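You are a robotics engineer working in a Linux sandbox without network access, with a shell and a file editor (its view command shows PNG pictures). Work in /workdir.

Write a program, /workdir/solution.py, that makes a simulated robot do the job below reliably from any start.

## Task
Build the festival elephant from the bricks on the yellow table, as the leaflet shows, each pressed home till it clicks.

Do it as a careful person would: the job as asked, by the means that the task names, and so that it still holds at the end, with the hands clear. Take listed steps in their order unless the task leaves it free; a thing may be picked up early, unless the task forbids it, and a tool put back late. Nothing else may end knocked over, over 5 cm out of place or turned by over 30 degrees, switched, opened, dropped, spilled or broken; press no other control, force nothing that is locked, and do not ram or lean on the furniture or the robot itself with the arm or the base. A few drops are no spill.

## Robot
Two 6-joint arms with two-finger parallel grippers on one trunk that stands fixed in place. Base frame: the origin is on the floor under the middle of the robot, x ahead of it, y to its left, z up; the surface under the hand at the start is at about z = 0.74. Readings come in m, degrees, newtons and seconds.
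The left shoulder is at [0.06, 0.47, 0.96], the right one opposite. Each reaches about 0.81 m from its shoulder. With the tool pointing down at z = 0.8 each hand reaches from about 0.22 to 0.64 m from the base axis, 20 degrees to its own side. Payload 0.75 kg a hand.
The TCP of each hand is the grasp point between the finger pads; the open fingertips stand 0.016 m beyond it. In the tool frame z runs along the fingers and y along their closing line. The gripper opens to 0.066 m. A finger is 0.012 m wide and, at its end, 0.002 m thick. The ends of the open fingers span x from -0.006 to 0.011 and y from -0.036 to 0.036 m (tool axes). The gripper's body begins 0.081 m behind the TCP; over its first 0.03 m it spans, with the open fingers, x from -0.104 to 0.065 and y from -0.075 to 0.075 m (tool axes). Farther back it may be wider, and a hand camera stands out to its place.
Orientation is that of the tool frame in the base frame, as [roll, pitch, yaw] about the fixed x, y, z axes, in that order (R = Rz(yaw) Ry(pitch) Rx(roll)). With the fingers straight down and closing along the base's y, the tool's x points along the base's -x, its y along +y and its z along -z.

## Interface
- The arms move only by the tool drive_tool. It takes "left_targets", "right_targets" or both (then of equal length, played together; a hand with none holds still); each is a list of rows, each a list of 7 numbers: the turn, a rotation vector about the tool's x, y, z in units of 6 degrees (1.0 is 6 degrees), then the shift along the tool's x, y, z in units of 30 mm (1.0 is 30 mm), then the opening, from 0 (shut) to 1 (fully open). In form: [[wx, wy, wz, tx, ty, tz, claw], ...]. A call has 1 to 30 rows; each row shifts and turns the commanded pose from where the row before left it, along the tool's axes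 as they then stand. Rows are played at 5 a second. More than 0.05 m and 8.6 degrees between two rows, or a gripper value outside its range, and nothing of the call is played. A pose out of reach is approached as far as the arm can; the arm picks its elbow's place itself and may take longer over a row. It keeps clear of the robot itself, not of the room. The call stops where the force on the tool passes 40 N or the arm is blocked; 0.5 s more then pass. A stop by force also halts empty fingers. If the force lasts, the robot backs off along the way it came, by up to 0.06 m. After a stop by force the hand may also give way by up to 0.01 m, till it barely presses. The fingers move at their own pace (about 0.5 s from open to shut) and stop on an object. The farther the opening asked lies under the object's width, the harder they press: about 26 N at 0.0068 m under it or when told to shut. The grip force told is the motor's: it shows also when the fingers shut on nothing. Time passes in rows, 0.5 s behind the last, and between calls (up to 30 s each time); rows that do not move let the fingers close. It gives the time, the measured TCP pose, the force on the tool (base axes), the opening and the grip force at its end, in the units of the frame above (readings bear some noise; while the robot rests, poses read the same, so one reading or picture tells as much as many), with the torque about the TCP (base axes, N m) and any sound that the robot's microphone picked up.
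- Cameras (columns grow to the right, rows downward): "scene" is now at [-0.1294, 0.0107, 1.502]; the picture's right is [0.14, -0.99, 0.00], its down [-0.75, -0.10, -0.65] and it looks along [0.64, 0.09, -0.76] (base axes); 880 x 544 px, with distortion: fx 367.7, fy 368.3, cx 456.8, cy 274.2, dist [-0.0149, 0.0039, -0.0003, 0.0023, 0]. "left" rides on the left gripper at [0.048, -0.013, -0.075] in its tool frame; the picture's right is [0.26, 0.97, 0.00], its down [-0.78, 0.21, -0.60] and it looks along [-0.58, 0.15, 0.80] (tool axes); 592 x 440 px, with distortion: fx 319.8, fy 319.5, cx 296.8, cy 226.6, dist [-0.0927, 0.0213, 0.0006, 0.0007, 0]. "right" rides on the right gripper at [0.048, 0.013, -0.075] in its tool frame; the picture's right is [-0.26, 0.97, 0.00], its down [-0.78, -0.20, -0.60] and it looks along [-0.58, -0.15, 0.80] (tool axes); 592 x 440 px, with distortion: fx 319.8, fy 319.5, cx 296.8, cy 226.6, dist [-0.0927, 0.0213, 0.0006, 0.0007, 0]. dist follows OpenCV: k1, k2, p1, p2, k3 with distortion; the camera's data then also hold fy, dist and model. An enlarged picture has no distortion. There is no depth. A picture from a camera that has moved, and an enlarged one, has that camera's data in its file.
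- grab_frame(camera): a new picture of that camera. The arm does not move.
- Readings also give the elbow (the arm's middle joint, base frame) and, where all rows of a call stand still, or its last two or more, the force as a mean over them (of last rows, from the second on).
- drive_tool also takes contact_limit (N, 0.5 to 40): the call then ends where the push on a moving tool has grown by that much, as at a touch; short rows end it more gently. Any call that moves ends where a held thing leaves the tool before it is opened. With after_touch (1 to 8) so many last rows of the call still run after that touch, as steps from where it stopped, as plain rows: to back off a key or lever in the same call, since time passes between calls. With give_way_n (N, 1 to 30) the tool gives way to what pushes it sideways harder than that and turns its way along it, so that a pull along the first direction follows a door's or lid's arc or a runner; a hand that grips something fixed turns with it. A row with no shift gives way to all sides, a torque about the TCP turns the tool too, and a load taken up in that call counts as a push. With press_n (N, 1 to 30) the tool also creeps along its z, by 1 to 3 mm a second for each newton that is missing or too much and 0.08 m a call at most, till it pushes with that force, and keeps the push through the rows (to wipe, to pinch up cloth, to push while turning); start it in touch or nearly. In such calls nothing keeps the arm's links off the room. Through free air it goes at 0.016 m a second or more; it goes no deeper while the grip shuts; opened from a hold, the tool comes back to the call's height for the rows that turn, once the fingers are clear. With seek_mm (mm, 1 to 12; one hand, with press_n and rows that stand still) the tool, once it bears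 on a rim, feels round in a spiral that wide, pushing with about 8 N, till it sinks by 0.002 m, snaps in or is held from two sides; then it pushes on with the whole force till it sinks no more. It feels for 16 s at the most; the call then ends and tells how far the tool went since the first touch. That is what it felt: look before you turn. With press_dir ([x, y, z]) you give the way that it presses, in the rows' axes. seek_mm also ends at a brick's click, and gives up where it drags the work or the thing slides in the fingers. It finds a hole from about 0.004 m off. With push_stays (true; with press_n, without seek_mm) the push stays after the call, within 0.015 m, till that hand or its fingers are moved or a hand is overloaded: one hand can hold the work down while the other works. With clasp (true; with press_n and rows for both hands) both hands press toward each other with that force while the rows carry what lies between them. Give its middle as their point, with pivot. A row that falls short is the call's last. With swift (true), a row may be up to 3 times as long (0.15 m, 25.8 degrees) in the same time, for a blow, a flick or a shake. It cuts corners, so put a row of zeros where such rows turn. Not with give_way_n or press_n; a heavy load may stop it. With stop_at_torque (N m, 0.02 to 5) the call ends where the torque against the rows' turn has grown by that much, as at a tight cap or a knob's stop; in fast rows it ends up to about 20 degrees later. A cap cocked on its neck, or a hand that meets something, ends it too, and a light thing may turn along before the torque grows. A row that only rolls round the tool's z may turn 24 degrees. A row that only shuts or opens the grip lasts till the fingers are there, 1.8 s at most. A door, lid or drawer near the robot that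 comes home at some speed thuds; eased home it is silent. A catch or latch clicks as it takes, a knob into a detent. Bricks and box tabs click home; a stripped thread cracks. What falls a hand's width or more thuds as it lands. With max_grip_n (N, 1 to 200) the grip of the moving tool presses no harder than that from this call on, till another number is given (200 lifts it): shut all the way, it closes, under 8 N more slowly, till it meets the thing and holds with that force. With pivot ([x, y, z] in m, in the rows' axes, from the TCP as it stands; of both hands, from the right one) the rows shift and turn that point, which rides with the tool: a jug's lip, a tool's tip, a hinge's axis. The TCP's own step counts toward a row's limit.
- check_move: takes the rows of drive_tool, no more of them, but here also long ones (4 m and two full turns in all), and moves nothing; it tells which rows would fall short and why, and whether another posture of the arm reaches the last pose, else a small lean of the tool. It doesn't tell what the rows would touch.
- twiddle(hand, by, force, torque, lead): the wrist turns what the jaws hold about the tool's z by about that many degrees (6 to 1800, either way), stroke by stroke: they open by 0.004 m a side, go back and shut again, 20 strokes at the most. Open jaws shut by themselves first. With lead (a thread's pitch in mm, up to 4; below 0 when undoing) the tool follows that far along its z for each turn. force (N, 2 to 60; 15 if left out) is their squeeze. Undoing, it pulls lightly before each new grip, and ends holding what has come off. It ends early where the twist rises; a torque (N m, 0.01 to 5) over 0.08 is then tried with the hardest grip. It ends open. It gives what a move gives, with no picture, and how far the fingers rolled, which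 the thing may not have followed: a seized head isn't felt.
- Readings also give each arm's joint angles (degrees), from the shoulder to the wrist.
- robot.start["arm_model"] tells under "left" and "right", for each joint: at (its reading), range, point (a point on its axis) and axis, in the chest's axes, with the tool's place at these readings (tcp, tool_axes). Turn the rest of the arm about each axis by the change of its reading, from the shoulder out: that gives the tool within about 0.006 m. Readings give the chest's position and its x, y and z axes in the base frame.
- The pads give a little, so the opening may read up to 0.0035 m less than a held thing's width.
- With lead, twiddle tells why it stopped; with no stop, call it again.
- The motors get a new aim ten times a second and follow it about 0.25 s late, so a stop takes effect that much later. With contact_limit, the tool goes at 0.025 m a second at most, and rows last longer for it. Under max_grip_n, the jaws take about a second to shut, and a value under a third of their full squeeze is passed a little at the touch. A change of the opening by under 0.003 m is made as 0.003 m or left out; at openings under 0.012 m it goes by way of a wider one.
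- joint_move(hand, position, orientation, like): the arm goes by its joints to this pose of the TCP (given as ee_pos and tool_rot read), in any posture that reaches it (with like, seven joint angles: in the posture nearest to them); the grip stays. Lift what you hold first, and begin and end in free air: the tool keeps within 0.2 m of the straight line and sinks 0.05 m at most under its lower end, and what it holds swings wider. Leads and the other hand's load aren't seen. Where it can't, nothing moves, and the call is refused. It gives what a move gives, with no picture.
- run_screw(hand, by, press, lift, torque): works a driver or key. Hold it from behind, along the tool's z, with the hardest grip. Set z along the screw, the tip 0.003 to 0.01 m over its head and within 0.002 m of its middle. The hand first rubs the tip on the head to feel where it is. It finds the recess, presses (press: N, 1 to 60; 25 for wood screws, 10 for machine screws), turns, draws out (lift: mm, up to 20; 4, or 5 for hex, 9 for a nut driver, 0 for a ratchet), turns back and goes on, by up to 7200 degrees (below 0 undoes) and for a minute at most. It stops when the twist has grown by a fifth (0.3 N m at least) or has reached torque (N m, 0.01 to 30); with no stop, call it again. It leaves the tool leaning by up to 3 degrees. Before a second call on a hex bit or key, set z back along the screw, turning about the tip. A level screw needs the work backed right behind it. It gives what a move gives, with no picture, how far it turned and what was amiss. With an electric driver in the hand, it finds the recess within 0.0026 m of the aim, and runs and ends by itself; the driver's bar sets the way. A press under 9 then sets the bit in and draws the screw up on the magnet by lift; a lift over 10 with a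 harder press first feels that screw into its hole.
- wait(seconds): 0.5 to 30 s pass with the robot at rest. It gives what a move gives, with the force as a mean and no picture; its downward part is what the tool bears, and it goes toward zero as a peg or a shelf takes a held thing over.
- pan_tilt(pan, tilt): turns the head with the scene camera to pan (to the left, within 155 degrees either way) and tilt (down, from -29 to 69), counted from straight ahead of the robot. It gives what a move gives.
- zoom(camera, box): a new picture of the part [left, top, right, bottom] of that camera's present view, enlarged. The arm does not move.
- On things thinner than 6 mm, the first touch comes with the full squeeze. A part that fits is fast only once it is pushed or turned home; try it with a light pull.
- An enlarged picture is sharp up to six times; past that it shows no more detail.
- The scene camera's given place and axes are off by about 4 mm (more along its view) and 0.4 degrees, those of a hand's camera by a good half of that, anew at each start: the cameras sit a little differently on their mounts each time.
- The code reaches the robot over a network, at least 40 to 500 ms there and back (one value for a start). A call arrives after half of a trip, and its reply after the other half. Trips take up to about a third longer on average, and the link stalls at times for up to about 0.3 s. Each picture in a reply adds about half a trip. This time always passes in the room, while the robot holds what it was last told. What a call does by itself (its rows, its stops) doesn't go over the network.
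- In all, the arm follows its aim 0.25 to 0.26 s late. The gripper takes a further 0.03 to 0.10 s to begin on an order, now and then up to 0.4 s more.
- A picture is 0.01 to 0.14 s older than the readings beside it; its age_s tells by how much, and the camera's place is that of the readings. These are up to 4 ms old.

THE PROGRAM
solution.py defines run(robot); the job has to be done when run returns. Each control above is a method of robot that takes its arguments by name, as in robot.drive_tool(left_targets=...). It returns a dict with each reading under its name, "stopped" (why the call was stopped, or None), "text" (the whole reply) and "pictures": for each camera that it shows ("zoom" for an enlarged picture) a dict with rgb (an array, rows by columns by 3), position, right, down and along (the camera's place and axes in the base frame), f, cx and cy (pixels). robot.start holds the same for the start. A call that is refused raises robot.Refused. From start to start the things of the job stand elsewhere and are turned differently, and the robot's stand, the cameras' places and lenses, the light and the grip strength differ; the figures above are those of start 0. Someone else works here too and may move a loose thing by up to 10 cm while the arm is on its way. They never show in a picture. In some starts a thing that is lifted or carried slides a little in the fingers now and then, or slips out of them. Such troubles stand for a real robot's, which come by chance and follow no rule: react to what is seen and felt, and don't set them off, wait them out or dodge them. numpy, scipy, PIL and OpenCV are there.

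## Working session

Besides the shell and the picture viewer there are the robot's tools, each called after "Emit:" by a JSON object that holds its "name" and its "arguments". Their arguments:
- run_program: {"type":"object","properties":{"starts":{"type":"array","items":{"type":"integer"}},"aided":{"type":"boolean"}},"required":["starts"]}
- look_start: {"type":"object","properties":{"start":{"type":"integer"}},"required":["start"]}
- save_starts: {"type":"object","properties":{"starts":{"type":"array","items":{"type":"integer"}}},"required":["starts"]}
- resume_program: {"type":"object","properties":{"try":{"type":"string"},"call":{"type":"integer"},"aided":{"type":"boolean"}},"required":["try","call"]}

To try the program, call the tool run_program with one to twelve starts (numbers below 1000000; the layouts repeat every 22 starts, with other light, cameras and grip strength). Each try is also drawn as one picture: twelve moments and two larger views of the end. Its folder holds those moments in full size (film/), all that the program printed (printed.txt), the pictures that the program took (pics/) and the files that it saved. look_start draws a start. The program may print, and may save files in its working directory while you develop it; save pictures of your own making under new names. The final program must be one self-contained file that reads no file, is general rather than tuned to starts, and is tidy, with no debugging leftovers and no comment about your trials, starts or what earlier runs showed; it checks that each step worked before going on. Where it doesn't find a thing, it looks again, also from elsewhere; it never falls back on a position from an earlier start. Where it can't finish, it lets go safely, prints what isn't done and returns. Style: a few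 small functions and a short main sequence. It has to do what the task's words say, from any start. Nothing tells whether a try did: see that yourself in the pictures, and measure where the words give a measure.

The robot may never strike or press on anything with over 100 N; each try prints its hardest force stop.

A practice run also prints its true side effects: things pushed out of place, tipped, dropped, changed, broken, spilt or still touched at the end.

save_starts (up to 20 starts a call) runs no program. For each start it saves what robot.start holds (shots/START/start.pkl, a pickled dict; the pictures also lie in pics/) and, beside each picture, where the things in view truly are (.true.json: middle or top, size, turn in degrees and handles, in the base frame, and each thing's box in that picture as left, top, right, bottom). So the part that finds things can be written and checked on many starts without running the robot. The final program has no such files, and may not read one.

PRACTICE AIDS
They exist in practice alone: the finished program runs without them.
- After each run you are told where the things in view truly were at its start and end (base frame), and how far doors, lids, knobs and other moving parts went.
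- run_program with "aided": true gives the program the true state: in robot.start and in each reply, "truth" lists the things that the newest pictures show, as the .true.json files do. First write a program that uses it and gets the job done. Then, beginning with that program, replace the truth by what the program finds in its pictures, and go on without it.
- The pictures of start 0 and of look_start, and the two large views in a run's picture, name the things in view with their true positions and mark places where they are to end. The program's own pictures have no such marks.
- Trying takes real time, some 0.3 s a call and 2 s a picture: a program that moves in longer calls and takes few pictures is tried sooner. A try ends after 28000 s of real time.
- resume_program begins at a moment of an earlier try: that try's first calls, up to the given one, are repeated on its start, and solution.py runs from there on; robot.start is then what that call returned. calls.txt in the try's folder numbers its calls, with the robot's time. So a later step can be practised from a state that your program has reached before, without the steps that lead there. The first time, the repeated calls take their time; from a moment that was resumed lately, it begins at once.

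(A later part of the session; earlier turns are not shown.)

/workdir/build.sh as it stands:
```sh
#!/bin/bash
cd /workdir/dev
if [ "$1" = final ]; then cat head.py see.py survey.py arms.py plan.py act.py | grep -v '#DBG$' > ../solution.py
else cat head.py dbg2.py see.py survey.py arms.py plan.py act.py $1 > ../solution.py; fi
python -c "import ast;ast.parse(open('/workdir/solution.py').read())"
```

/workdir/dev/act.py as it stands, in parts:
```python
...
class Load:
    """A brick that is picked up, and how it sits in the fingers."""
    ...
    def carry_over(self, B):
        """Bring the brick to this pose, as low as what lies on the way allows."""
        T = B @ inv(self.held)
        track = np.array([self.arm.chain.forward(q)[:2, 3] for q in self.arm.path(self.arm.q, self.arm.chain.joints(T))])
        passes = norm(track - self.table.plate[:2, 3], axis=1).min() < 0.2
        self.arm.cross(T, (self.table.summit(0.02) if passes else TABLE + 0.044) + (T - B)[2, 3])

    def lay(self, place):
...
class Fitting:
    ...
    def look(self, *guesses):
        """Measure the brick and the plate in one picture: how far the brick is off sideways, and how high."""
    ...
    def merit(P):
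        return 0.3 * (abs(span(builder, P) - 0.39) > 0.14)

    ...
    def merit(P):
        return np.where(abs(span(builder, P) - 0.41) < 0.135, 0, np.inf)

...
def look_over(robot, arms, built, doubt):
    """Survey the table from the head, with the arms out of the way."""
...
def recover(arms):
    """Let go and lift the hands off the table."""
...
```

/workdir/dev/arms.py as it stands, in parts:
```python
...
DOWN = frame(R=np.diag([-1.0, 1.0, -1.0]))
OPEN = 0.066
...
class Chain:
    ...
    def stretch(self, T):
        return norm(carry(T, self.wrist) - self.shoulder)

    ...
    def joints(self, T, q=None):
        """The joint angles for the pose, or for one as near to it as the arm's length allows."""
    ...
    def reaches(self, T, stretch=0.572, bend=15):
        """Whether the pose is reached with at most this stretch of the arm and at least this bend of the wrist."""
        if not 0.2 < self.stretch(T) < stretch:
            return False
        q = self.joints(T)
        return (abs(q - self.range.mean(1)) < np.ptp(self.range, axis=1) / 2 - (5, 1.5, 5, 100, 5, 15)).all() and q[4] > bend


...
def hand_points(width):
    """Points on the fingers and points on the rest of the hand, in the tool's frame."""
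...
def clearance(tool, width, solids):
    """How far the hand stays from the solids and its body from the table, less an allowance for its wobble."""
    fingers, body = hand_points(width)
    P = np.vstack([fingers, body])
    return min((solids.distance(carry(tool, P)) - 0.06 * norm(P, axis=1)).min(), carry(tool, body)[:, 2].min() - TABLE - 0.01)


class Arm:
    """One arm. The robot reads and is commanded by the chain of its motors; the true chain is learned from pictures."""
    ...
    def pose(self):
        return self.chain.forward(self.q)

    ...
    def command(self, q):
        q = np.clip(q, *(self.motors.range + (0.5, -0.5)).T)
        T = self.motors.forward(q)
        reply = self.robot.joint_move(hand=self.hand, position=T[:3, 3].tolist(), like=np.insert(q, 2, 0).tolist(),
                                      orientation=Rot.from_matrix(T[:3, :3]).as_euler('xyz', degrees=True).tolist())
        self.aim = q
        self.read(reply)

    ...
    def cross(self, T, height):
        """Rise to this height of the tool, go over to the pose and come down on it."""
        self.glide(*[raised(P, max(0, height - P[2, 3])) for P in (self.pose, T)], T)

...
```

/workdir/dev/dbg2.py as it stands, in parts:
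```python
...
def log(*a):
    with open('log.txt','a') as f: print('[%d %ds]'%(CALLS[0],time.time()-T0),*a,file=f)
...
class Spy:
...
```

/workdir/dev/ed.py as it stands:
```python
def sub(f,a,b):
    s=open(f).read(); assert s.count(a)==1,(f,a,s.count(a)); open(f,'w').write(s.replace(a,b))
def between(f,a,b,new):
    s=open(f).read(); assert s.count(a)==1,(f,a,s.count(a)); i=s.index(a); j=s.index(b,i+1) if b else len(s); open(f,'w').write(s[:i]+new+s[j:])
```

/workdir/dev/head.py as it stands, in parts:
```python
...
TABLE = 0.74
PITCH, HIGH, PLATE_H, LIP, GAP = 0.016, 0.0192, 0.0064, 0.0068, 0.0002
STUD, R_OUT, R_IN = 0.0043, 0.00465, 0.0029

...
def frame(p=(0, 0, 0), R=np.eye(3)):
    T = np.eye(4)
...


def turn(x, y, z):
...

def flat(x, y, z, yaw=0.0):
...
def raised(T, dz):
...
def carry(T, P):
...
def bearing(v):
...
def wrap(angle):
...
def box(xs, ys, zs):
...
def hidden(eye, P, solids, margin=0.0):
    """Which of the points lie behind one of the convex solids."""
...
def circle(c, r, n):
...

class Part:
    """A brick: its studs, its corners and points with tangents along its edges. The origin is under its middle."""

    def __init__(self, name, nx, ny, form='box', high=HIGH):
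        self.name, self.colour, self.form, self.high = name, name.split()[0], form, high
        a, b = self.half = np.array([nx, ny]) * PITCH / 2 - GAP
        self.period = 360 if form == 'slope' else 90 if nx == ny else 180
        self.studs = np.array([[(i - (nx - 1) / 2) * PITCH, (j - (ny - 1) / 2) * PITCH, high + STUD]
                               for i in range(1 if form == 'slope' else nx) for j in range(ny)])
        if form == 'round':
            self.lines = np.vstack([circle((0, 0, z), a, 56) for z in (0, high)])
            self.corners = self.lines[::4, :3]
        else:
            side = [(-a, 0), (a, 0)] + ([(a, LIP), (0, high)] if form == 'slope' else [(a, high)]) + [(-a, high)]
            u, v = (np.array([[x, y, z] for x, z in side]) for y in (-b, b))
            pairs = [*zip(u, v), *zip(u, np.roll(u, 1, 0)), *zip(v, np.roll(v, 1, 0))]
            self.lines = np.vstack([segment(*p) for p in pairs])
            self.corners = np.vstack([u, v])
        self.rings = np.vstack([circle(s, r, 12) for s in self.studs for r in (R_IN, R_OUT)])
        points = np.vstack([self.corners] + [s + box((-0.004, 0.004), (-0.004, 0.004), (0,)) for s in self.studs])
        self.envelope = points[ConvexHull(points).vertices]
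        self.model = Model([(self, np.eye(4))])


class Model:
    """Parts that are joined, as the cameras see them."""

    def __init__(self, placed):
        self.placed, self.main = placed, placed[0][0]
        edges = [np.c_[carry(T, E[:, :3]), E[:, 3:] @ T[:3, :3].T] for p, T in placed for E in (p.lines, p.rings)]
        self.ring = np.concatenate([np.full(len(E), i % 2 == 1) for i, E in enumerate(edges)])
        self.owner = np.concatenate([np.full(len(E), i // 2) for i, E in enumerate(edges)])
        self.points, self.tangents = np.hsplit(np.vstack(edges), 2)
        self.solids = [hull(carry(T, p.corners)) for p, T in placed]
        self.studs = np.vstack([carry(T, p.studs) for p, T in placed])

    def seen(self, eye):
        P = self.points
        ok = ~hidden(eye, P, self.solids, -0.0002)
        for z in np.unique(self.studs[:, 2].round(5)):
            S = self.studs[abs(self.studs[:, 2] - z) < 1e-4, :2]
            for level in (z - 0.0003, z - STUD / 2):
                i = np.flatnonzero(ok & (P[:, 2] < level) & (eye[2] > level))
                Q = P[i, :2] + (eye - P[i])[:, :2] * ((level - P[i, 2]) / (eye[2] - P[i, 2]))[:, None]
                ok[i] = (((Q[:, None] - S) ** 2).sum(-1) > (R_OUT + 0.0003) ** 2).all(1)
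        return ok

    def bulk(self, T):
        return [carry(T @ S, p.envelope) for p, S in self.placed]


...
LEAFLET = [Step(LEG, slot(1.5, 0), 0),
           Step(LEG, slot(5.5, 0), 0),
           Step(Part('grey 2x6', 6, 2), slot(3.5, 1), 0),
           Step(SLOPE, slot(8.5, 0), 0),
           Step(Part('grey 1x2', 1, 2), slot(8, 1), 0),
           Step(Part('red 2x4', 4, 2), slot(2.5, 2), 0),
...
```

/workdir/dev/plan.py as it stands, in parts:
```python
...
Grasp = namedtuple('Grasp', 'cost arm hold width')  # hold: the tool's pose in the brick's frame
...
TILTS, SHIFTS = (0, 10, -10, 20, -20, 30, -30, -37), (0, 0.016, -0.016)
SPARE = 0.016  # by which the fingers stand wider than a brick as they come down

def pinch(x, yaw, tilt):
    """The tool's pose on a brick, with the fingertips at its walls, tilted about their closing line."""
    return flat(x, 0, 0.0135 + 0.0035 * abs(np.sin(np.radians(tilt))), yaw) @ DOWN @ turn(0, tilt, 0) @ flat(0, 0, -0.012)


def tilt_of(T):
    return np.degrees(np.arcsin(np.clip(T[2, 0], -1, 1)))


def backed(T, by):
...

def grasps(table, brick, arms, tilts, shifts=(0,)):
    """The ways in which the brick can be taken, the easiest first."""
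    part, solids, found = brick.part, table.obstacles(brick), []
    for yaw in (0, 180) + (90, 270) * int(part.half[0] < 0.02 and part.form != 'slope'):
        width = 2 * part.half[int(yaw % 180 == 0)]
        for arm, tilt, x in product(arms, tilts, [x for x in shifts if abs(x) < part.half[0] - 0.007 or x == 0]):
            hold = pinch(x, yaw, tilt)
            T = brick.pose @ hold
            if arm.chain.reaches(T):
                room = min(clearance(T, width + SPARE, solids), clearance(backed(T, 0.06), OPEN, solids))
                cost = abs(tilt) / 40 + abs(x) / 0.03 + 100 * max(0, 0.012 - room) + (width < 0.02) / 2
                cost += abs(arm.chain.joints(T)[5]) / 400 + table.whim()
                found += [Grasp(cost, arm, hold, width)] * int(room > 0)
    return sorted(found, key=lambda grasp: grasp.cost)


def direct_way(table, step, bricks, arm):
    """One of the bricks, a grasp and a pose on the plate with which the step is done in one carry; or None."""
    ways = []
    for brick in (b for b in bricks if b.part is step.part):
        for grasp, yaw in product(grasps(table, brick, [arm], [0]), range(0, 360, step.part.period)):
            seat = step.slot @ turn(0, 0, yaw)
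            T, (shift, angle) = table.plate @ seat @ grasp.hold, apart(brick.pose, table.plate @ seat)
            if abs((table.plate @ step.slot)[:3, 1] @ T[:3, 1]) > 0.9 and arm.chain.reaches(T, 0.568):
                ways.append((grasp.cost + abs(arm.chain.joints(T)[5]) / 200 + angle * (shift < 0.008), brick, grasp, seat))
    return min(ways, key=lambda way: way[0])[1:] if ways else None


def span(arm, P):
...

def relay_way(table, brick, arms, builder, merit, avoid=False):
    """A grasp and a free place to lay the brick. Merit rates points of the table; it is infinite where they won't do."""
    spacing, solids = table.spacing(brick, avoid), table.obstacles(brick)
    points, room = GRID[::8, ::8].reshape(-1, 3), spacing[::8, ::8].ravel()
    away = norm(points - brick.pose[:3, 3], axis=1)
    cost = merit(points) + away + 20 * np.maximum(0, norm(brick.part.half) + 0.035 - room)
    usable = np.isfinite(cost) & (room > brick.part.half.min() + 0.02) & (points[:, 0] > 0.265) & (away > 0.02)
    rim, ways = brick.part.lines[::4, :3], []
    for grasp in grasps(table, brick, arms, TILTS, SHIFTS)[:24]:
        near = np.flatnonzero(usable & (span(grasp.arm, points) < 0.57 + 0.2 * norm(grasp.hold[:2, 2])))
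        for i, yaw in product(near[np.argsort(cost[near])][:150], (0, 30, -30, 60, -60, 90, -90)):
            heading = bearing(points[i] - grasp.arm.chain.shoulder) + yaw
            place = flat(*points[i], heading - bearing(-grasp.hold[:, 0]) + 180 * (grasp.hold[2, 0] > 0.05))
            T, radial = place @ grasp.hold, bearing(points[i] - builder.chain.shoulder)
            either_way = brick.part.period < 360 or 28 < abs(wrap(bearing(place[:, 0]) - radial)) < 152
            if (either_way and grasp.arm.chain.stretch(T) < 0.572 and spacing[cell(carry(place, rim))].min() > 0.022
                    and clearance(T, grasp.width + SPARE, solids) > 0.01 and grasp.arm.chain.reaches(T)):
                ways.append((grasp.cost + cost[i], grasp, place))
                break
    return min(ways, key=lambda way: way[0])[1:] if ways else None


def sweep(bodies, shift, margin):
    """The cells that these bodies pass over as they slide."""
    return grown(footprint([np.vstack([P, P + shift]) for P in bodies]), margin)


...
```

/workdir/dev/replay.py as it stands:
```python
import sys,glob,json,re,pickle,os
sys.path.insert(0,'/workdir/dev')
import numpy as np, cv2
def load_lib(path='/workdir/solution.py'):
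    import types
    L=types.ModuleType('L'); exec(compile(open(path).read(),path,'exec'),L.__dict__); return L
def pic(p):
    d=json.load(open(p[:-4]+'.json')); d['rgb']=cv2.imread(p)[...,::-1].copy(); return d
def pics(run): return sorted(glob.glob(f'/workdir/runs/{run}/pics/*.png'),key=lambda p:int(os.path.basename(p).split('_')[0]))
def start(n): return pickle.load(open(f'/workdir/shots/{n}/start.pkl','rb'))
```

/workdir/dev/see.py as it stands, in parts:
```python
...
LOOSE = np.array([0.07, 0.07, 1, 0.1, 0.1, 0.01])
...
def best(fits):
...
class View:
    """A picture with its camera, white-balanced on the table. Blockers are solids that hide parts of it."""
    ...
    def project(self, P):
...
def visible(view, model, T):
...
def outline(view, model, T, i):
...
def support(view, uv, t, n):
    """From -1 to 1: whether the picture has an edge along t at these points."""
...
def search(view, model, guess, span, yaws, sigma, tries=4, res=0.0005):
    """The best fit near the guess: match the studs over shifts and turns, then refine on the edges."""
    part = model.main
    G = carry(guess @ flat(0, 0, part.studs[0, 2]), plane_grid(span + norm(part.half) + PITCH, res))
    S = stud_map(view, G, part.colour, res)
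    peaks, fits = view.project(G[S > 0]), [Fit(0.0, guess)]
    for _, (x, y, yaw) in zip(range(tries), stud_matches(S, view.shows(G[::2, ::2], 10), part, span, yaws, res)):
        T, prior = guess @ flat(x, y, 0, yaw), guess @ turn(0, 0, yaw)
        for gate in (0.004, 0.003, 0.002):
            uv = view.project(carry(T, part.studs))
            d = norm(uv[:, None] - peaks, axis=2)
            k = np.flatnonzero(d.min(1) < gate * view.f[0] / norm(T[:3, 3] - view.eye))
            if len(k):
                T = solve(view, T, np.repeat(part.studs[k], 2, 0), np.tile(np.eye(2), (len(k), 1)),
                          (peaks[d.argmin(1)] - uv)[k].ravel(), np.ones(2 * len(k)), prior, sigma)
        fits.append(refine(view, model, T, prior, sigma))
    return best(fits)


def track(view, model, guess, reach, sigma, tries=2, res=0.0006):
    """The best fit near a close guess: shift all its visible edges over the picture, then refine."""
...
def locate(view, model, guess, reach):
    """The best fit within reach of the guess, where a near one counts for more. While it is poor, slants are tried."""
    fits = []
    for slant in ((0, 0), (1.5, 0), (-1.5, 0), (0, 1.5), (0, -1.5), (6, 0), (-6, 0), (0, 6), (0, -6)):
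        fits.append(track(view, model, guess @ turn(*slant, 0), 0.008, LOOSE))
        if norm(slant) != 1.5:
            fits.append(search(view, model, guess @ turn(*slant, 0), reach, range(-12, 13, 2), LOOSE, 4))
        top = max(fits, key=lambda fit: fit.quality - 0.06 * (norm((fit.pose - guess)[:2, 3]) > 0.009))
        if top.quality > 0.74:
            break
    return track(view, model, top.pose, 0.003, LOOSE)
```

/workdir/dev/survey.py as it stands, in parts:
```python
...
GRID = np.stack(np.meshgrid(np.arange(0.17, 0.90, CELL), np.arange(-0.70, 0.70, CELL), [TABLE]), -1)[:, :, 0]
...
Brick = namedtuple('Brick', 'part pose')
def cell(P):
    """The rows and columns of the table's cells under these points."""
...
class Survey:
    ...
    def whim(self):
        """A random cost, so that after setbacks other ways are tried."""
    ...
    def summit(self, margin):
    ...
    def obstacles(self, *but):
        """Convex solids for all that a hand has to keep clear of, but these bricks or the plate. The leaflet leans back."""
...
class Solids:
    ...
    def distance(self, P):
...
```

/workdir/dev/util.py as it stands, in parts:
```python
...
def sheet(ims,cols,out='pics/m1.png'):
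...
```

```bash
cd /workdir/dev; mkdir -p bak5; cp head.py see.py survey.py arms.py plan.py act.py bak5/
python - <<'EOF'
from ed import *
# ---- head
sub('head.py',"""        self.name, self.colour, self.form, self.high = name, name.split()[0], form, high
""","""        self.name, self.colour, self.form, self.top = name, name.split()[0], form, high + STUD
        self.upright, self.rest = self, np.eye(4)
""")
sub('head.py',"""        self.model = Model([(self, np.eye(4))])


class Model:""","""        self.model = Model([(self, np.eye(4))])

    def tumbles(self):
        \"\"\"The ways in which the brick may come to lie when it falls.\"\"\"
        rests = [turn(0, -90, 0), turn(180, 0, 0)] + [turn(90, 0, 0)] * (self.period > 90)
        if self.form == 'slope':
            rests[1] = turn(0, 0, 180) @ turn(0, 139, 0)
            rests.append(turn(-90, 0, 0))
        return [Tumbled(self, R) for R in rests]


class Tumbled:
    \"\"\"A brick that lies on another face. The origin is again under its middle; rest is its own frame in that one.\"\"\"

    def __init__(self, part, R):
        P = carry(R, part.envelope)
        self.upright, self.rest = part, frame((*-(P.min(0) + P.max(0))[:2] / 2, -P[:, 2].min())) @ R
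        self.name, self.form, self.period = 'tumbled ' + part.name, 'tumbled', 360
        self.half, self.top = np.ptp(P, axis=0)[:2] / 2, np.ptp(P[:, 2])
        self.envelope, self.model = carry(self.rest, part.envelope), Model([(part, self.rest)])


class Model:""")
between('head.py',"    def seen(self, eye):","    def bulk","""    def seen(self, eye):
        \"\"\"Which points are hidden neither by a body nor by a stud.\"\"\"
        ok = ~hidden(eye, self.points, self.solids, -0.0002)
        P, eye, studs = (carry(inv(self.placed[0][1]), X) for X in (self.points, eye, self.studs))
        for z in np.unique(studs[:, 2].round(5)):
            S = studs[abs(studs[:, 2] - z) < 1e-4, :2]
            for level in (z - 0.0003, z - STUD / 2):
                i = np.flatnonzero(ok & ((P[:, 2] < level) != (eye[2] < level)))
                Q = P[i, :2] + (eye - P[i])[:, :2] * ((level - P[i, 2]) / (eye[2] - P[i, 2]))[:, None]
                ok[i] = (((Q[:, None] - S) ** 2).sum(-1) > (R_OUT + 0.0003) ** 2).all(1)
        return ok

""")
sub('head.py',"""        self.studs = np.vstack([carry(T, p.studs) for p, T in placed])
""","""        self.studs = np.vstack([carry(T, p.studs) for p, T in placed])
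        self.upright = placed[0][1][2, 2] > 0.99
""")
# ---- see
sub('see.py',"""    fits = []
    for slant in""","""    if not model.upright:
        fit = best(track(view, model, guess @ turn(0, 0, yaw), reach, LOOSE, 2, 0.001) for yaw in (0, -7, 7, -14, 14))
        return track(view, model, fit.pose, 0.003, LOOSE)
    fits = []
    for slant in""")
# ---- plan
between('plan.py',"Grasp = ","Tug = ","Grasp = namedtuple('Grasp', 'cost arm hold width roll')  # hold: the tool's pose in the brick's frame\n")
between('plan.py',"def pinch(","def tilt_of",'''def pinch(part, x, yaw, tilt):
    """The tool's pose on a brick, with the fingertips at its walls, tilted about their closing line."""
    height = max(part.top - 0.01, 0.009) + 0.0035 * abs(np.sin(np.radians(tilt)))
    return flat(x, 0, height, yaw) @ DOWN @ turn(0, tilt, 0) @ flat(0, 0, -0.012)


''')
between('plan.py',"def grasps(","def direct_way",'''def righting(part, hold):
    """How a brick in this hold is to be laid, with the cost: a tumbled one is rolled as far upright as the hand can lean."""
    up = part.rest[:3, 2]
    axis = np.cross(up if up[2] > -0.99 else -hold[:3, 2], (0, 0, 1))
    for angle in range(90, 44 if part.top > 0.03 else 79, -5) if norm(axis) > 0.1 else ():
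        roll = turn(*axis / norm(axis) * angle) @ flat(0, 0, -part.top / 2)
        roll = raised(roll, -carry(roll, part.envelope)[:, 2].min())
        if carry(roll @ hold, hand_points(OPEN)[1])[:, 2].min() > 0.012:
            return (90 - angle) / 15, roll
    return 6 * (part.form == 'tumbled'), np.eye(4)


def grasps(table, brick, arms, tilts, shifts=(0,)):
    """The ways in which the brick can be taken, the easiest first."""
    part, solids, found = brick.part, table.obstacles(brick), []
    for yaw, tilt, x in product(range(0, 360, 90), tilts + (38, -48) * (part.form == 'tumbled'), shifts):
        hold, width = pinch(part, x, yaw, tilt), 2 * part.half[int(yaw % 180 == 0)]
        on_slope = part.upright.form == 'slope' and abs(part.rest[:3, 0] @ hold[:3, 1]) > 0.5
        if width > 0.04 or on_slope or abs(x) > part.half[0] - 0.007 and x:
            continue
        T, (cost, roll) = brick.pose @ hold, righting(part, hold)
        room = min(clearance(T, width + SPARE, solids), clearance(backed(T, 0.06), OPEN, solids))
        cost += abs(tilt) / 40 + abs(x) / 0.03 + 100 * max(0, 0.012 - room) + (width < 0.02) / 2
        found += [Grasp(cost + abs(arm.chain.joints(T)[5]) / 400 + table.whim(), arm, hold, width, roll)
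                  for arm in arms if room > 0 and arm.chain.reaches(T)]
    return sorted(found, key=lambda grasp: grasp.cost)


''')
sub('plan.py',"grasps(table, brick, [arm], [0])","grasps(table, brick, [arm], (0,))")
between('plan.py',"def relay_way(","def sweep",'''def well_turned(part, place, builder):
    """Whether the builder can go on from there: with a slope either way round, with a tumbled brick by rolling it."""
    angle = abs(wrap(bearing(place[:, 0]) - bearing(place[:3, 3] - builder.chain.shoulder)))
    if part.form == 'tumbled':
        return place[2, 2] < 0.99 or angle < 35
    return part.period < 360 or 28 < angle < 152


def relay_way(table, brick, arms, builder, merit, avoid=False):
    """A grasp and a free place to lay the brick. Merit rates points of the table; it is infinite where they won't do."""
    spacing, solids = table.spacing(brick, avoid), table.obstacles(brick)
    points, room = GRID[::8, ::8].reshape(-1, 3), spacing[::8, ::8].ravel()
    away = norm(points - brick.pose[:3, 3], axis=1)
    cost = merit(points) + away + 20 * np.maximum(0, norm(brick.part.half) + 0.035 - room)
    usable = np.isfinite(cost) & (room > brick.part.half.min() + 0.02) & (points[:, 0] > 0.265) & (away > 0.02)
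    rim, ways = brick.part.model.points[::4], []
    for grasp in grasps(table, brick, arms, TILTS, SHIFTS)[:24]:
        hold = grasp.roll @ grasp.hold
        near = np.flatnonzero(usable & (span(grasp.arm, points) < 0.57 + 0.2 * norm(hold[:2, 2])))
        for i, yaw in product(near[np.argsort(cost[near])][:150], (0, 30, -30, 60, -60, 90, -90)):
            heading = bearing(points[i] - grasp.arm.chain.shoulder) + yaw
            place = flat(*points[i], heading - bearing(-hold[:, 0]) + 180 * (hold[2, 0] > 0.05)) @ grasp.roll
            T = place @ grasp.hold
            if (well_turned(brick.part, place, builder) and grasp.arm.chain.stretch(T) < 0.572
                    and spacing[cell(carry(place, rim))].min() > 0.022
                    and clearance(T, grasp.width + SPARE, solids) > 0.01 and grasp.arm.chain.reaches(T)):
                ways.append((grasp.cost + cost[i], grasp, place))
                break
    return min(ways, key=lambda way: way[0])[1:] if ways else None


''')
# ---- arms: clearance from the table is a yes or no
sub('arms.py','''    """How far the hand stays from the solids and its body from the table, less an allowance for its wobble."""
    fingers, body = hand_points(width)
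    P = np.vstack([fingers, body])
    return min((solids.distance(carry(tool, P)) - 0.06 * norm(P, axis=1)).min(), carry(tool, body)[:, 2].min() - TABLE - 0.01)
''','''    """How far the hand stays from the solids, less an allowance for its wobble. Its body has to keep off the table."""
    fingers, body = hand_points(width)
    P = np.vstack([fingers, body])
    if carry(tool, body)[:, 2].min() < TABLE + 0.01:
        return -0.01
    return (solids.distance(carry(tool, P)) - 0.06 * norm(P, axis=1)).min()
''')
sub('act.py',"""        self.arm.cross(T, (self.table.summit(0.02) if passes else TABLE + 0.044) + (T - B)[2, 3])
""","""        hang = max(P[2, 3] - carry(P @ self.held, self.part.envelope)[:, 2].min() for P in (T, self.arm.pose))
        self.arm.cross(T, (self.table.summit(0.02) if passes else TABLE + 0.044) + hang)
""")
EOF
grep -n "\.high" *.py | grep -v "^\(t[0-9]\|e[0-9]\|sol\|vis\|r[0-9]\)" ; cd ..; ./build.sh; cd dev; cat > t40.py <<'EOF'
from replay import *
L=load_lib(); np.set_printoptions(precision=3,suppress=True,linewidth=200)
for p in {s.part.name:s.part for s in L.LEAFLET}.values():
    for t in p.tumbles():
        out=[]
        for yaw in (0,90,180,270):
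            for tilt in (0,20,30,38,-20,-37,-48):
                h=L.pinch(t,0,yaw,tilt); w=2*t.half[int(yaw%180==0)]
                if w>0.04 or L.carry(h,L.hand_points(L.OPEN)[1])[:,2].min()<0.01: continue
                c,R=L.righting(t,h)
                if c<6: out.append((round(90-15*c),yaw,tilt))
        print(p.name,t.rest[:3,2].round(1),t.half*2000,round(t.top*1000,1),sorted(out,reverse=True)[:6])
EOF
python t40.py
```

```text
grey 2x2 [-1.  0.  0.] [23.5 31.6] 31.6 [(90, 0, -48), (85, 180, 38), (80, 180, 30), (80, 0, -37), (70, 180, 20), (65, 0, -20)]
grey 2x2 [ 0. -0. -1.] [31.6 31.6] 23.5 [(90, 270, 38), (90, 270, -48), (90, 180, 38), (90, 180, -48), (90, 90, 38), (90, 90, -48)]
grey 2x6 [-1.  0.  0.] [23.5 31.6] 95.6 [(90, 0, -48), (85, 180, 38), (85, 180, 30), (80, 0, -37), (75, 180, 20), (70, 0, -20)]
grey 2x6 [ 0. -0. -1.] [95.6 31.6] 23.5 [(90, 180, 38), (90, 180, 30), (90, 180, 20), (90, 180, -37), (90, 180, -48), (90, 0, 38)]
grey 2x6 [ 0. -1.  0.] [95.6 23.5] 31.6 [(50, 180, 20), (50, 180, 0), (50, 180, -20), (50, 0, 20), (50, 0, 0), (50, 0, -20)]
grey slope [-1.  0.  0.] [23.5 31.6] 31.6 [(90, 0, -48), (85, 180, 38), (80, 180, 30), (80, 0, -37), (70, 180, 20), (65, 0, -20)]
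grey slope [-0.7  0.  -0.8] [36.445 31.6  ] 25.9 [(90, 180, 38), (90, 0, -48), (85, 180, 30), (80, 0, -37)]
grey slope [ 0. -1.  0.] [31.6 23.5] 31.6 [(90, 90, -48), (85, 270, 38), (80, 270, 30), (80, 90, -37), (70, 270, 20), (65, 90, -20)]
grey slope [0. 1. 0.] [31.6 23.5] 31.6 [(90, 270, -48), (85, 90, 38), (80, 270, -37), (80, 90, 30), (70, 90, 20), (65, 270, -20)]
grey 1x2 [-1.  0.  0.] [23.5 31.6] 15.6 [(90, 0, -48), (85, 180, 38), (80, 180, 30), (80, 0, -37)]
grey 1x2 [ 0. -0. -1.] [15.6 31.6] 23.5 [(90, 270, 38), (90, 270, -48), (90, 90, 38), (90, 90, -48), (85, 180, 38), (85, 180, -48)]
grey 1x2 [ 0. -1.  0.] [15.6 23.5] 31.6 [(90, 90, -48), (85, 270, 38), (80, 270, 30), (80, 90, -37), (70, 270, 20), (65, 90, -20)]
red 2x4 [-1.  0.  0.] [23.5 31.6] 63.6 [(90, 0, -48), (85, 180, 38), (80, 180, 30), (80, 0, -37), (75, 180, 20), (65, 0, -20)]
red 2x4 [ 0. -0. -1.] [63.6 31.6] 23.5 [(90, 180, 38), (90, 180, 30), (90, 180, -48), (90, 0, 38), (90, 0, 30), (90, 0, -48)]
red 2x4 [ 0. -1.  0.] [63.6 23.5] 31.6 [(50, 180, 20), (50, 180, 0), (50, 180, -20), (50, 0, 20), (50, 0, 0), (50, 0, -20)]
grey 2x4 [-1.  0.  0.] [23.5 31.6] 63.6 [(90, 0, -48), (85, 180, 38), (80, 180, 30), (80, 0, -37), (75, 180, 20), (65, 0, -20)]
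grey 2x4 [ 0. -0. -1.] [63.6 31.6] 23.5 [(90, 180, 38), (90, 180, 30), (90, 180, -48), (90, 0, 38), (90, 0, 30), (90, 0, -48)]
grey 2x4 [ 0. -1.  0.] [63.6 23.5] 31.6 [(50, 180, 20), (50, 180, 0), (50, 180, -20), (50, 0, 20), (50, 0, 0), (50, 0, -20)]
pink 2x4 [-1.  0.  0.] [23.5 31.6] 63.6 [(90, 0, -48), (85, 180, 38), (80, 180, 30), (80, 0, -37), (75, 180, 20), (65, 0, -20)]
pink 2x4 [ 0. -0. -1.] [63.6 31.6] 23.5 [(90, 180, 38), (90, 180, 30), (90, 180, -48), (90, 0, 38), (90, 0, 30), (90, 0, -48)]
pink 2x4 [ 0. -1.  0.] [63.6 23.5] 31.6 [(50, 180, 20), (50, 180, 0), (50, 180, -20), (50, 0, 20), (50, 0, 0), (50, 0, -20)]
blue 2x2 [-1.  0.  0.] [23.5 31.6] 31.6 [(90, 0, -48), (85, 180, 38), (80, 180, 30), (80, 0, -37), (70, 180, 20), (65, 0, -20)]
blue 2x2 [ 0. -0. -1.] [31.6 31.6] 23.5 [(90, 270, 38), (90, 270, -48), (90, 180, 38), (90, 180, -48), (90, 90, 38), (90, 90, -48)]
orange round [-1.  0.  0.] [23.5   31.154] 31.6 [(90, 0, -48), (85, 180, 38), (80, 180, 30), (80, 0, -37), (70, 180, 20), (65, 0, -20)]
orange round [ 0. -0. -1.] [31.55  31.154] 23.5 [(90, 270, 38), (90, 270, -48), (90, 180, 38), (90, 180, -48), (90, 90, 38), (90, 90, -48)]
```

```bash
cd /workdir/dev; python - <<'EOF'
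from ed import *
between('see.py',"    if not model.upright:\n        fit = best","    fits = []\n    for slant","")
sub('see.py','''    """The best fit near the guess: match the studs over shifts and turns, then refine on the edges."""
''','''    """The best fit near the guess: match the studs over shifts and turns, then refine on the edges."""
    if not model.upright:
        return best(track(view, model, guess @ turn(0, 0, yaw), span, sigma, 1, 0.001) for yaw in yaws[::2])
''')
EOF
cd ..; ./build.sh; cd dev; cat > t41.py <<'EOF'
from replay import *
from util import sheet
import time
L=load_lib(); np.set_printoptions(precision=3,suppress=True,linewidth=200)
def draw(view,model,T,k=4,r=200):
    im=cv2.resize(view.rgb,None,fx=k,fy=k,interpolation=cv2.INTER_CUBIC)
    i=L.visible(view,model,T); P,uv,t,n=L.outline(view,model,T,i); s=L.support(view,uv[None],t,n)[0]
    for (u,v),q in zip((uv+0.5)*k-0.5,s): cv2.circle(im,(int(u*16),int(v*16)),20,(0,255,0) if q>0.4 else (255,0,255),-1,cv2.LINE_AA,4)
    c=(view.project(L.carry(T,np.array([[0,0,0.012]])))[0]*k).astype(int)
    im=np.pad(im,((r,r),(r,r),(0,0)))[max(c[1],0):max(c[1],0)+2*r,max(c[0],0):max(c[0],0)+2*r]
    return im
if __name__=='__main__':
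    part=L.LEAFLET[4].part; ims=[]
    for p in pics('030_start4')[-5:]:
        v=L.View(pic(p)); t0=time.time(); res=[]
        for f in part.tumbles():
            fit=L.search(v,f.model,L.flat(0.329,0.433,L.TABLE),0.02,range(0,360,5),L.LOOSE); res.append((fit,f))
            print(p[-12:],f.rest[:3,2].round(),round(fit.quality,2),fit.pose[:3,3],round(L.bearing(fit.pose[:,0])))
        fit,f=max(res,key=lambda r:r[0].quality); ims.append(draw(v,f.model,fit.pose)); print(time.time()-t0)
    sheet(ims,5,'../pics/m1.png')
EOF
python t41.py
```

```text
335_left.png [-1.  0.  0.] 0.62 [0.329 0.43  0.737] -84
335_left.png [ 0. -0. -1.] 0.22 [0.323 0.429 0.742] 97
335_left.png [ 0. -1.  0.] 0.49 [0.323 0.432 0.74 ] -163
5.442395925521851
337_left.png [-1.  0.  0.] 0.69 [0.329 0.431 0.736] -84
337_left.png [ 0. -0. -1.] 0.3 [0.331 0.425 0.742] -83
337_left.png [ 0. -1.  0.] 0.4 [0.338 0.43  0.74 ] 6
5.198631286621094
339_left.png [-1.  0.  0.] 0.63 [0.328 0.43  0.736] -85
339_left.png [ 0. -0. -1.] 0.29 [0.328 0.431 0.729] -85
339_left.png [ 0. -1.  0.] 0.43 [0.32  0.434 0.747] -85
5.3191094398498535
342_left.png [-1.  0.  0.] 0.62 [0.329 0.43  0.737] -84
342_left.png [ 0. -0. -1.] 0.21 [0.332 0.427 0.738] 97
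342_left.png [ 0. -1.  0.] 0.48 [0.335 0.427 0.741] 6
5.290393590927124
344_left.png [-1.  0.  0.] 0.58 [0.326 0.428 0.734] -84
344_left.png [ 0. -0. -1.] 0.26 [0.332 0.424 0.739] -84
344_left.png [ 0. -1.  0.] 0.58 [0.333 0.424 0.747] 96
5.092952013015747
```

View /workdir/pics/m1.png

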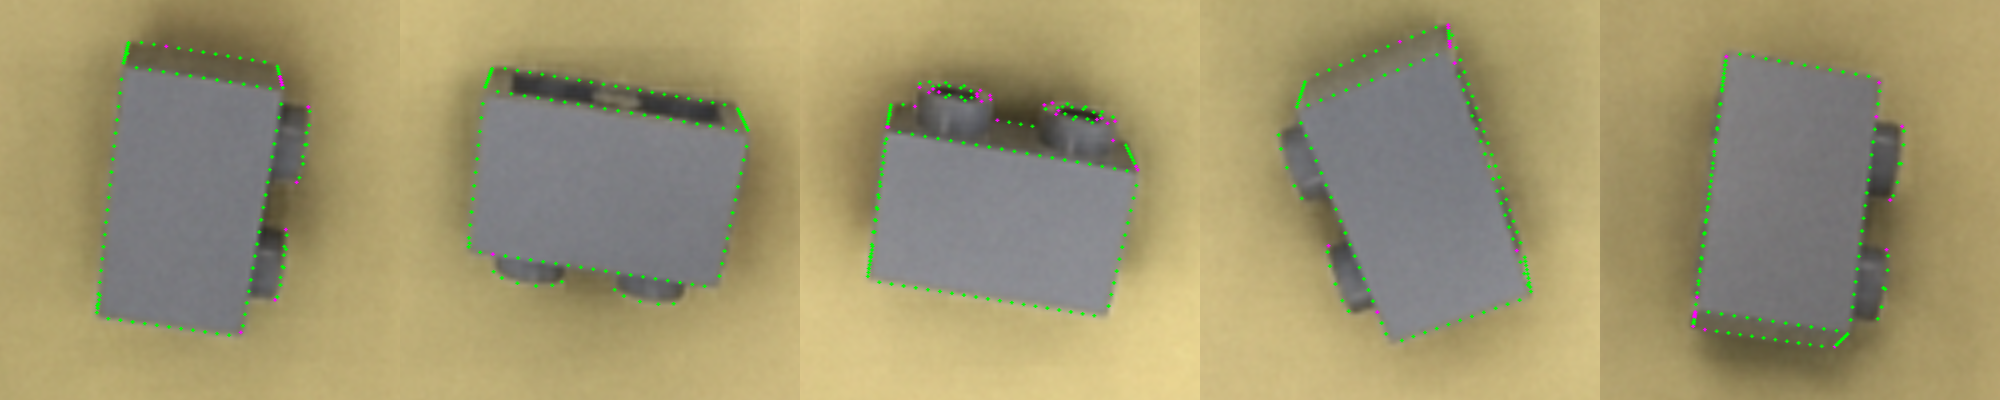

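```bash
cd /workdir/dev; python - <<'EOF'
from ed import *
between('head.py',"        if form == 'round':\n            self.lines","        points = np.vstack([self.corners]",'''        if form == 'round':
            self.lines = np.vstack([circle((0, 0, z), a, 56) for z in (0, high)])
            self.corners = self.lines[::4, :3]
        else:
            side = [(-a, 0), (a, 0)] + ([(a, LIP), (0, high)] if form == 'slope' else [(a, high)]) + [(-a, high)]
            u, v = (np.array([[x, y, z] for x, z in side]) for y in (-b, b))
            self.lines = np.vstack([polygon(u), polygon(v), *map(segment, u, v)])
            self.corners = np.vstack([u, v])
        self.rings = np.vstack([circle(s, r, 12) for s in self.studs for r in (R_IN, R_OUT)])
        if high == HIGH:
            tubes = [circle(((i - nx / 2) * PITCH, 0, 0), R_TUBE, 24) for i in range(1, nx)]
            rim = [polygon(box((WALL - a, a - WALL), (WALL - b, b - WALL), (0,))[[0, 1, 3, 2]])] * (form != 'round')
            self.rings = np.vstack([self.rings] + tubes + rim)
''')
sub('head.py',"class Part:\n",'''def polygon(P):
    return np.vstack(list(map(segment, P, np.roll(P, 1, 0))))


class Part:
''')
sub('head.py',"STUD, R_OUT, R_IN = 0.0043, 0.00465, 0.0029","STUD, R_OUT, R_IN, R_TUBE, WALL = 0.0043, 0.00465, 0.0029, 0.0066, 0.0031")
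EOF
cat > r7.py <<'EOF'
_righting=righting
def tip(part,hold):
    """roll away from upright about the closing line"""
    up=part.rest[:3,2]
    axis=np.cross(-hold[:3,2],(0,0,1))
    if norm(axis)>0.3 and (up[2]>0.9 or np.cross(up,(0,0,1))@axis<-0.3 or SIDE[0]):
        if SIDE[0] and abs(up@hold[:3,1])<0.9: return 20,np.eye(4)
        for angle in (90,85):
            roll=turn(*axis/norm(axis)*angle)@flat(0,0,-part.top/2)
            roll=raised(roll,-carry(roll,part.envelope)[:,2].min())
            if carry(roll@hold,hand_points(OPEN)[1])[:,2].min()>0.012: return (90-angle)/15,roll
    return 20,np.eye(4)
SIDE=[False]
def views(arm,P,yaws=(0,70,-70)):
    for yaw in yaws:
        T=flat(*P[:2],0.845,bearing(P-arm.chain.shoulder)+yaw)@DOWN@flat(0.06,0,0)
        arm.command(arm.chain.joints(T)); arm.look()
def run(robot):
    global righting,well_turned,TILTS
    robot=Spy(robot)
    arms=[Arm(robot,h) for h in ('left','right')]
    robot.pan_tilt(pan=0,tilt=52)
    righting=tip; well_turned=lambda *a:True; TILTS=(0,38,-48)
    done=[]
    for name,n in PLAN:
        try:
            table=look_over(robot,arms,0,0)
            cands=[b for b in table.bricks if b.part.name==name]
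            for k in range(n):
                SIDE[0]=k==1 and name=='pink 2x4'
                way=None
                for b in cands:
                    merit=lambda P:np.where(abs(np.minimum(span(arms[0],P),span(arms[1],P))-0.40)<0.1,0,np.inf)
                    way=relay_way(table,b,arms,arms[0],merit)
                    if way and way[0].cost>15:
                        log('plain relay first'); Load(table,b,way[0]).lay(way[1]); table=look_over(robot,arms,0,0)
                        if k: way=None; break
                        b=min(table.bricks,key=lambda x:norm((x.pose-way[1])[:2,3])); way=relay_way(table,b,arms,arms[0],merit)
                    if way and way[0].cost<15: break
                    way=None
                if not way: log('no way',name,k); break
                g,place=way
                log('TIP',name,k,g.arm.hand,round(tilt_of(g.hold)),b.pose[:2,3],place[:2,3])
                Load(table,b,g).lay(place)
                own=place@b.part.rest; up=own[:3,2]; log('own up',up)
                P=carry(place,np.array([0,0,b.part.top/2])); log('AT',name,P,CALLS[0])
                views(g.arm,P)
                table=look_over(robot,arms,0,0)
                if k+1<n:
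                    g.arm.command(g.arm.chain.joints(flat(*P[:2],0.845,bearing(P-g.arm.chain.shoulder))@DOWN@flat(0.06,0,0))); v=g.arm.look()
                    fits=[(search(v,f.model,flat(*P[:2],TABLE),0.015,range(0,360,5),LOOSE),f) for f in b.part.upright.tumbles()]
                    log('forms',[(f.rest[:3,2].round(),round(x.quality,2)) for x,f in fits])
                    x,f=max(fits,key=lambda r:r[0].quality); cands=[Brick(f,level(x.pose))]
                    table.unknown=[u for u in table.unknown if norm(GRID[u].mean(0)[:2]-P[:2])>0.06]
                    table.bricks=[c for c in table.bricks if norm(c.pose[:2,3]-P[:2])>0.03]+cands
        except (Setback,robot.Refused) as why:
            log('!!',why); recover(arms)
    look_over(robot,arms,0,0)
EOF
cat > r7a.py <<'EOF'
PLAN=[('blue 2x2',2),('orange round',1),('grey slope',1),('pink 2x4',2),('grey 1x2',2),('red 2x4',2),('grey 2x2',1)]
EOF
cd ..; ./build.sh "r7.py r7a.py"
```

```text
(no output)
```

Emit:
{"name": "run_program", "arguments": {"starts": [4,1,18]}}

```text
start 4: the program ran to its end; ended at 405 s after 377 calls; force stops 0; side effects: none; picture: runs/031_start4/film.png
truly, at the start (base frame, m): green base plate middle [0.39, 0.274, 0.745], turned -79.0 degrees; grey two-by-two brick middle [0.592, 0.406, 0.752], turned -24.0 degrees; grey two-by-two brick middle [0.643, -0.058, 0.752], turned -68.0 degrees; grey two-by-six brick middle [0.609, 0.106, 0.752], turned 8.0 degrees; grey two-by-two sloped brick middle [0.513, 0.185, 0.752], turned 12.0 degrees; grey one-by-two brick middle [0.319, 0.417, 0.752], turned 169.0 degrees; red two-by-four brick middle [0.513, -0.08, 0.752], turned -154.0 degrees; grey two-by-four brick middle [0.427, 0.012, 0.752],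 turned -82.0 degrees; pink two-by-four brick middle [0.487, 0.125, 0.752], turned 9.0 degrees; grey two-by-two sloped brick middle [0.553, 0.326, 0.752], turned 110.0 degrees; blue two-by-two brick middle [0.542, 0.254, 0.752], turned -47.0 degrees; orange round brick middle [0.212, -0.001, 0.752], turned -170.0 degrees
truly, at the end (base frame, m):

start 1: the program ran to its end; ended at 290 s after 282 calls; force stops 0; side effects: none; picture: runs/031_start1/film.png
truly, at the start (base frame, m): green base plate middle [0.501, -0.263, 0.745], turned -92.0 degrees; grey two-by-two brick middle [0.385, -0.093, 0.752], turned -126.0 degrees; grey two-by-two brick middle [0.394, -0.174, 0.752], turned -75.0 degrees; grey two-by-six brick middle [0.405, 0.195, 0.752], turned -104.0 degrees; grey two-by-two sloped brick middle [0.553, -0.109, 0.752], turned -134.0 degrees; grey one-by-two brick middle [0.475, -0.098, 0.752], turned -79.0 degrees; red two-by-four brick middle [0.638, -0.217, 0.752], turned -23.0 degrees; grey two-by-four brick middle [0.329, -0.171, 0.752], turned 98.0 degrees; pink two-by-four brick middle [0.627, -0.545, 0.752], turned -51.0 degrees; grey two-by-two sloped brick middle [0.419, 0.009, 0.752], turned -98.0 degrees; blue two-by-two brick middle [0.476, 0.056, 0.752], turned 91.0 degrees; orange round brick middle [0.563, -0.408, 0.752], turned 70.0 degrees
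truly, at the end (base frame, m):

start 18: the program ran to its end; ended at 410 s after 369 calls; force stops 0; side effects: none; picture: runs/031_start18/film.png
truly, at the start (base frame, m): green base plate middle [0.484, 0.053, 0.745], turned -90.0 degrees; grey two-by-two brick middle [0.607, 0.091, 0.752], turned -155.0 degrees; grey two-by-two brick middle [0.612, 0.004, 0.752], turned 6.0 degrees; grey two-by-six brick middle [0.461, 0.192, 0.752], turned -40.0 degrees; grey two-by-two sloped brick middle [0.745, 0.349, 0.752], turned -5.0 degrees; grey one-by-two brick middle [0.482, 0.276, 0.752], turned 84.0 degrees; red two-by-four brick middle [0.486, -0.265, 0.752], turned -138.0 degrees; grey two-by-four brick middle [0.461, -0.145, 0.752], turned 92.0 degrees; pink two-by-four brick middle [0.691, -0.132, 0.752], turned 14.0 degrees; grey two-by-two sloped brick middle [0.381, 0.015, 0.752], turned 110.0 degrees; blue two-by-two brick middle [0.31, 0.194, 0.752], turned -82.0 degrees; orange round brick middle [0.3, 0.052, 0.752], turned 134.0 degrees
truly, at the end (base frame, m): green base plate middle [0.484, 0.053, 0.745], turned -90.0 degrees; grey two-by-two brick middle [0.434, 0.298, 0.756], turned -26.0 degrees; grey two-by-two brick middle [0.612, 0.004, 0.752], turned 6.0 degrees; grey two-by-six brick middle [0.461, 0.192, 0.752], turned -40.0 degrees; grey two-by-two sloped brick middle [0.745, 0.349, 0.752], turned -5.0 degrees; grey one-by-two brick middle [0.509, 0.269, 0.752], turned 91.0 degrees; red two-by-four brick middle [0.479, -0.3, 0.752], turned 82.0 degrees; grey two-by-four brick middle [0.461, -0.145, 0.752], turned 92.0 degrees; pink two-by-four brick middle [0.691, -0.132, 0.752], turned 14.0 degrees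; grey two-by-two sloped brick middle [0.313, -0.037, 0.746], turned 120.0 degrees; blue two-by-two brick middle [0.31, 0.194, 0.752], turned -82.0 degrees; orange round brick middle [0.323, 0.067, 0.756], turned -58.0 degrees
```

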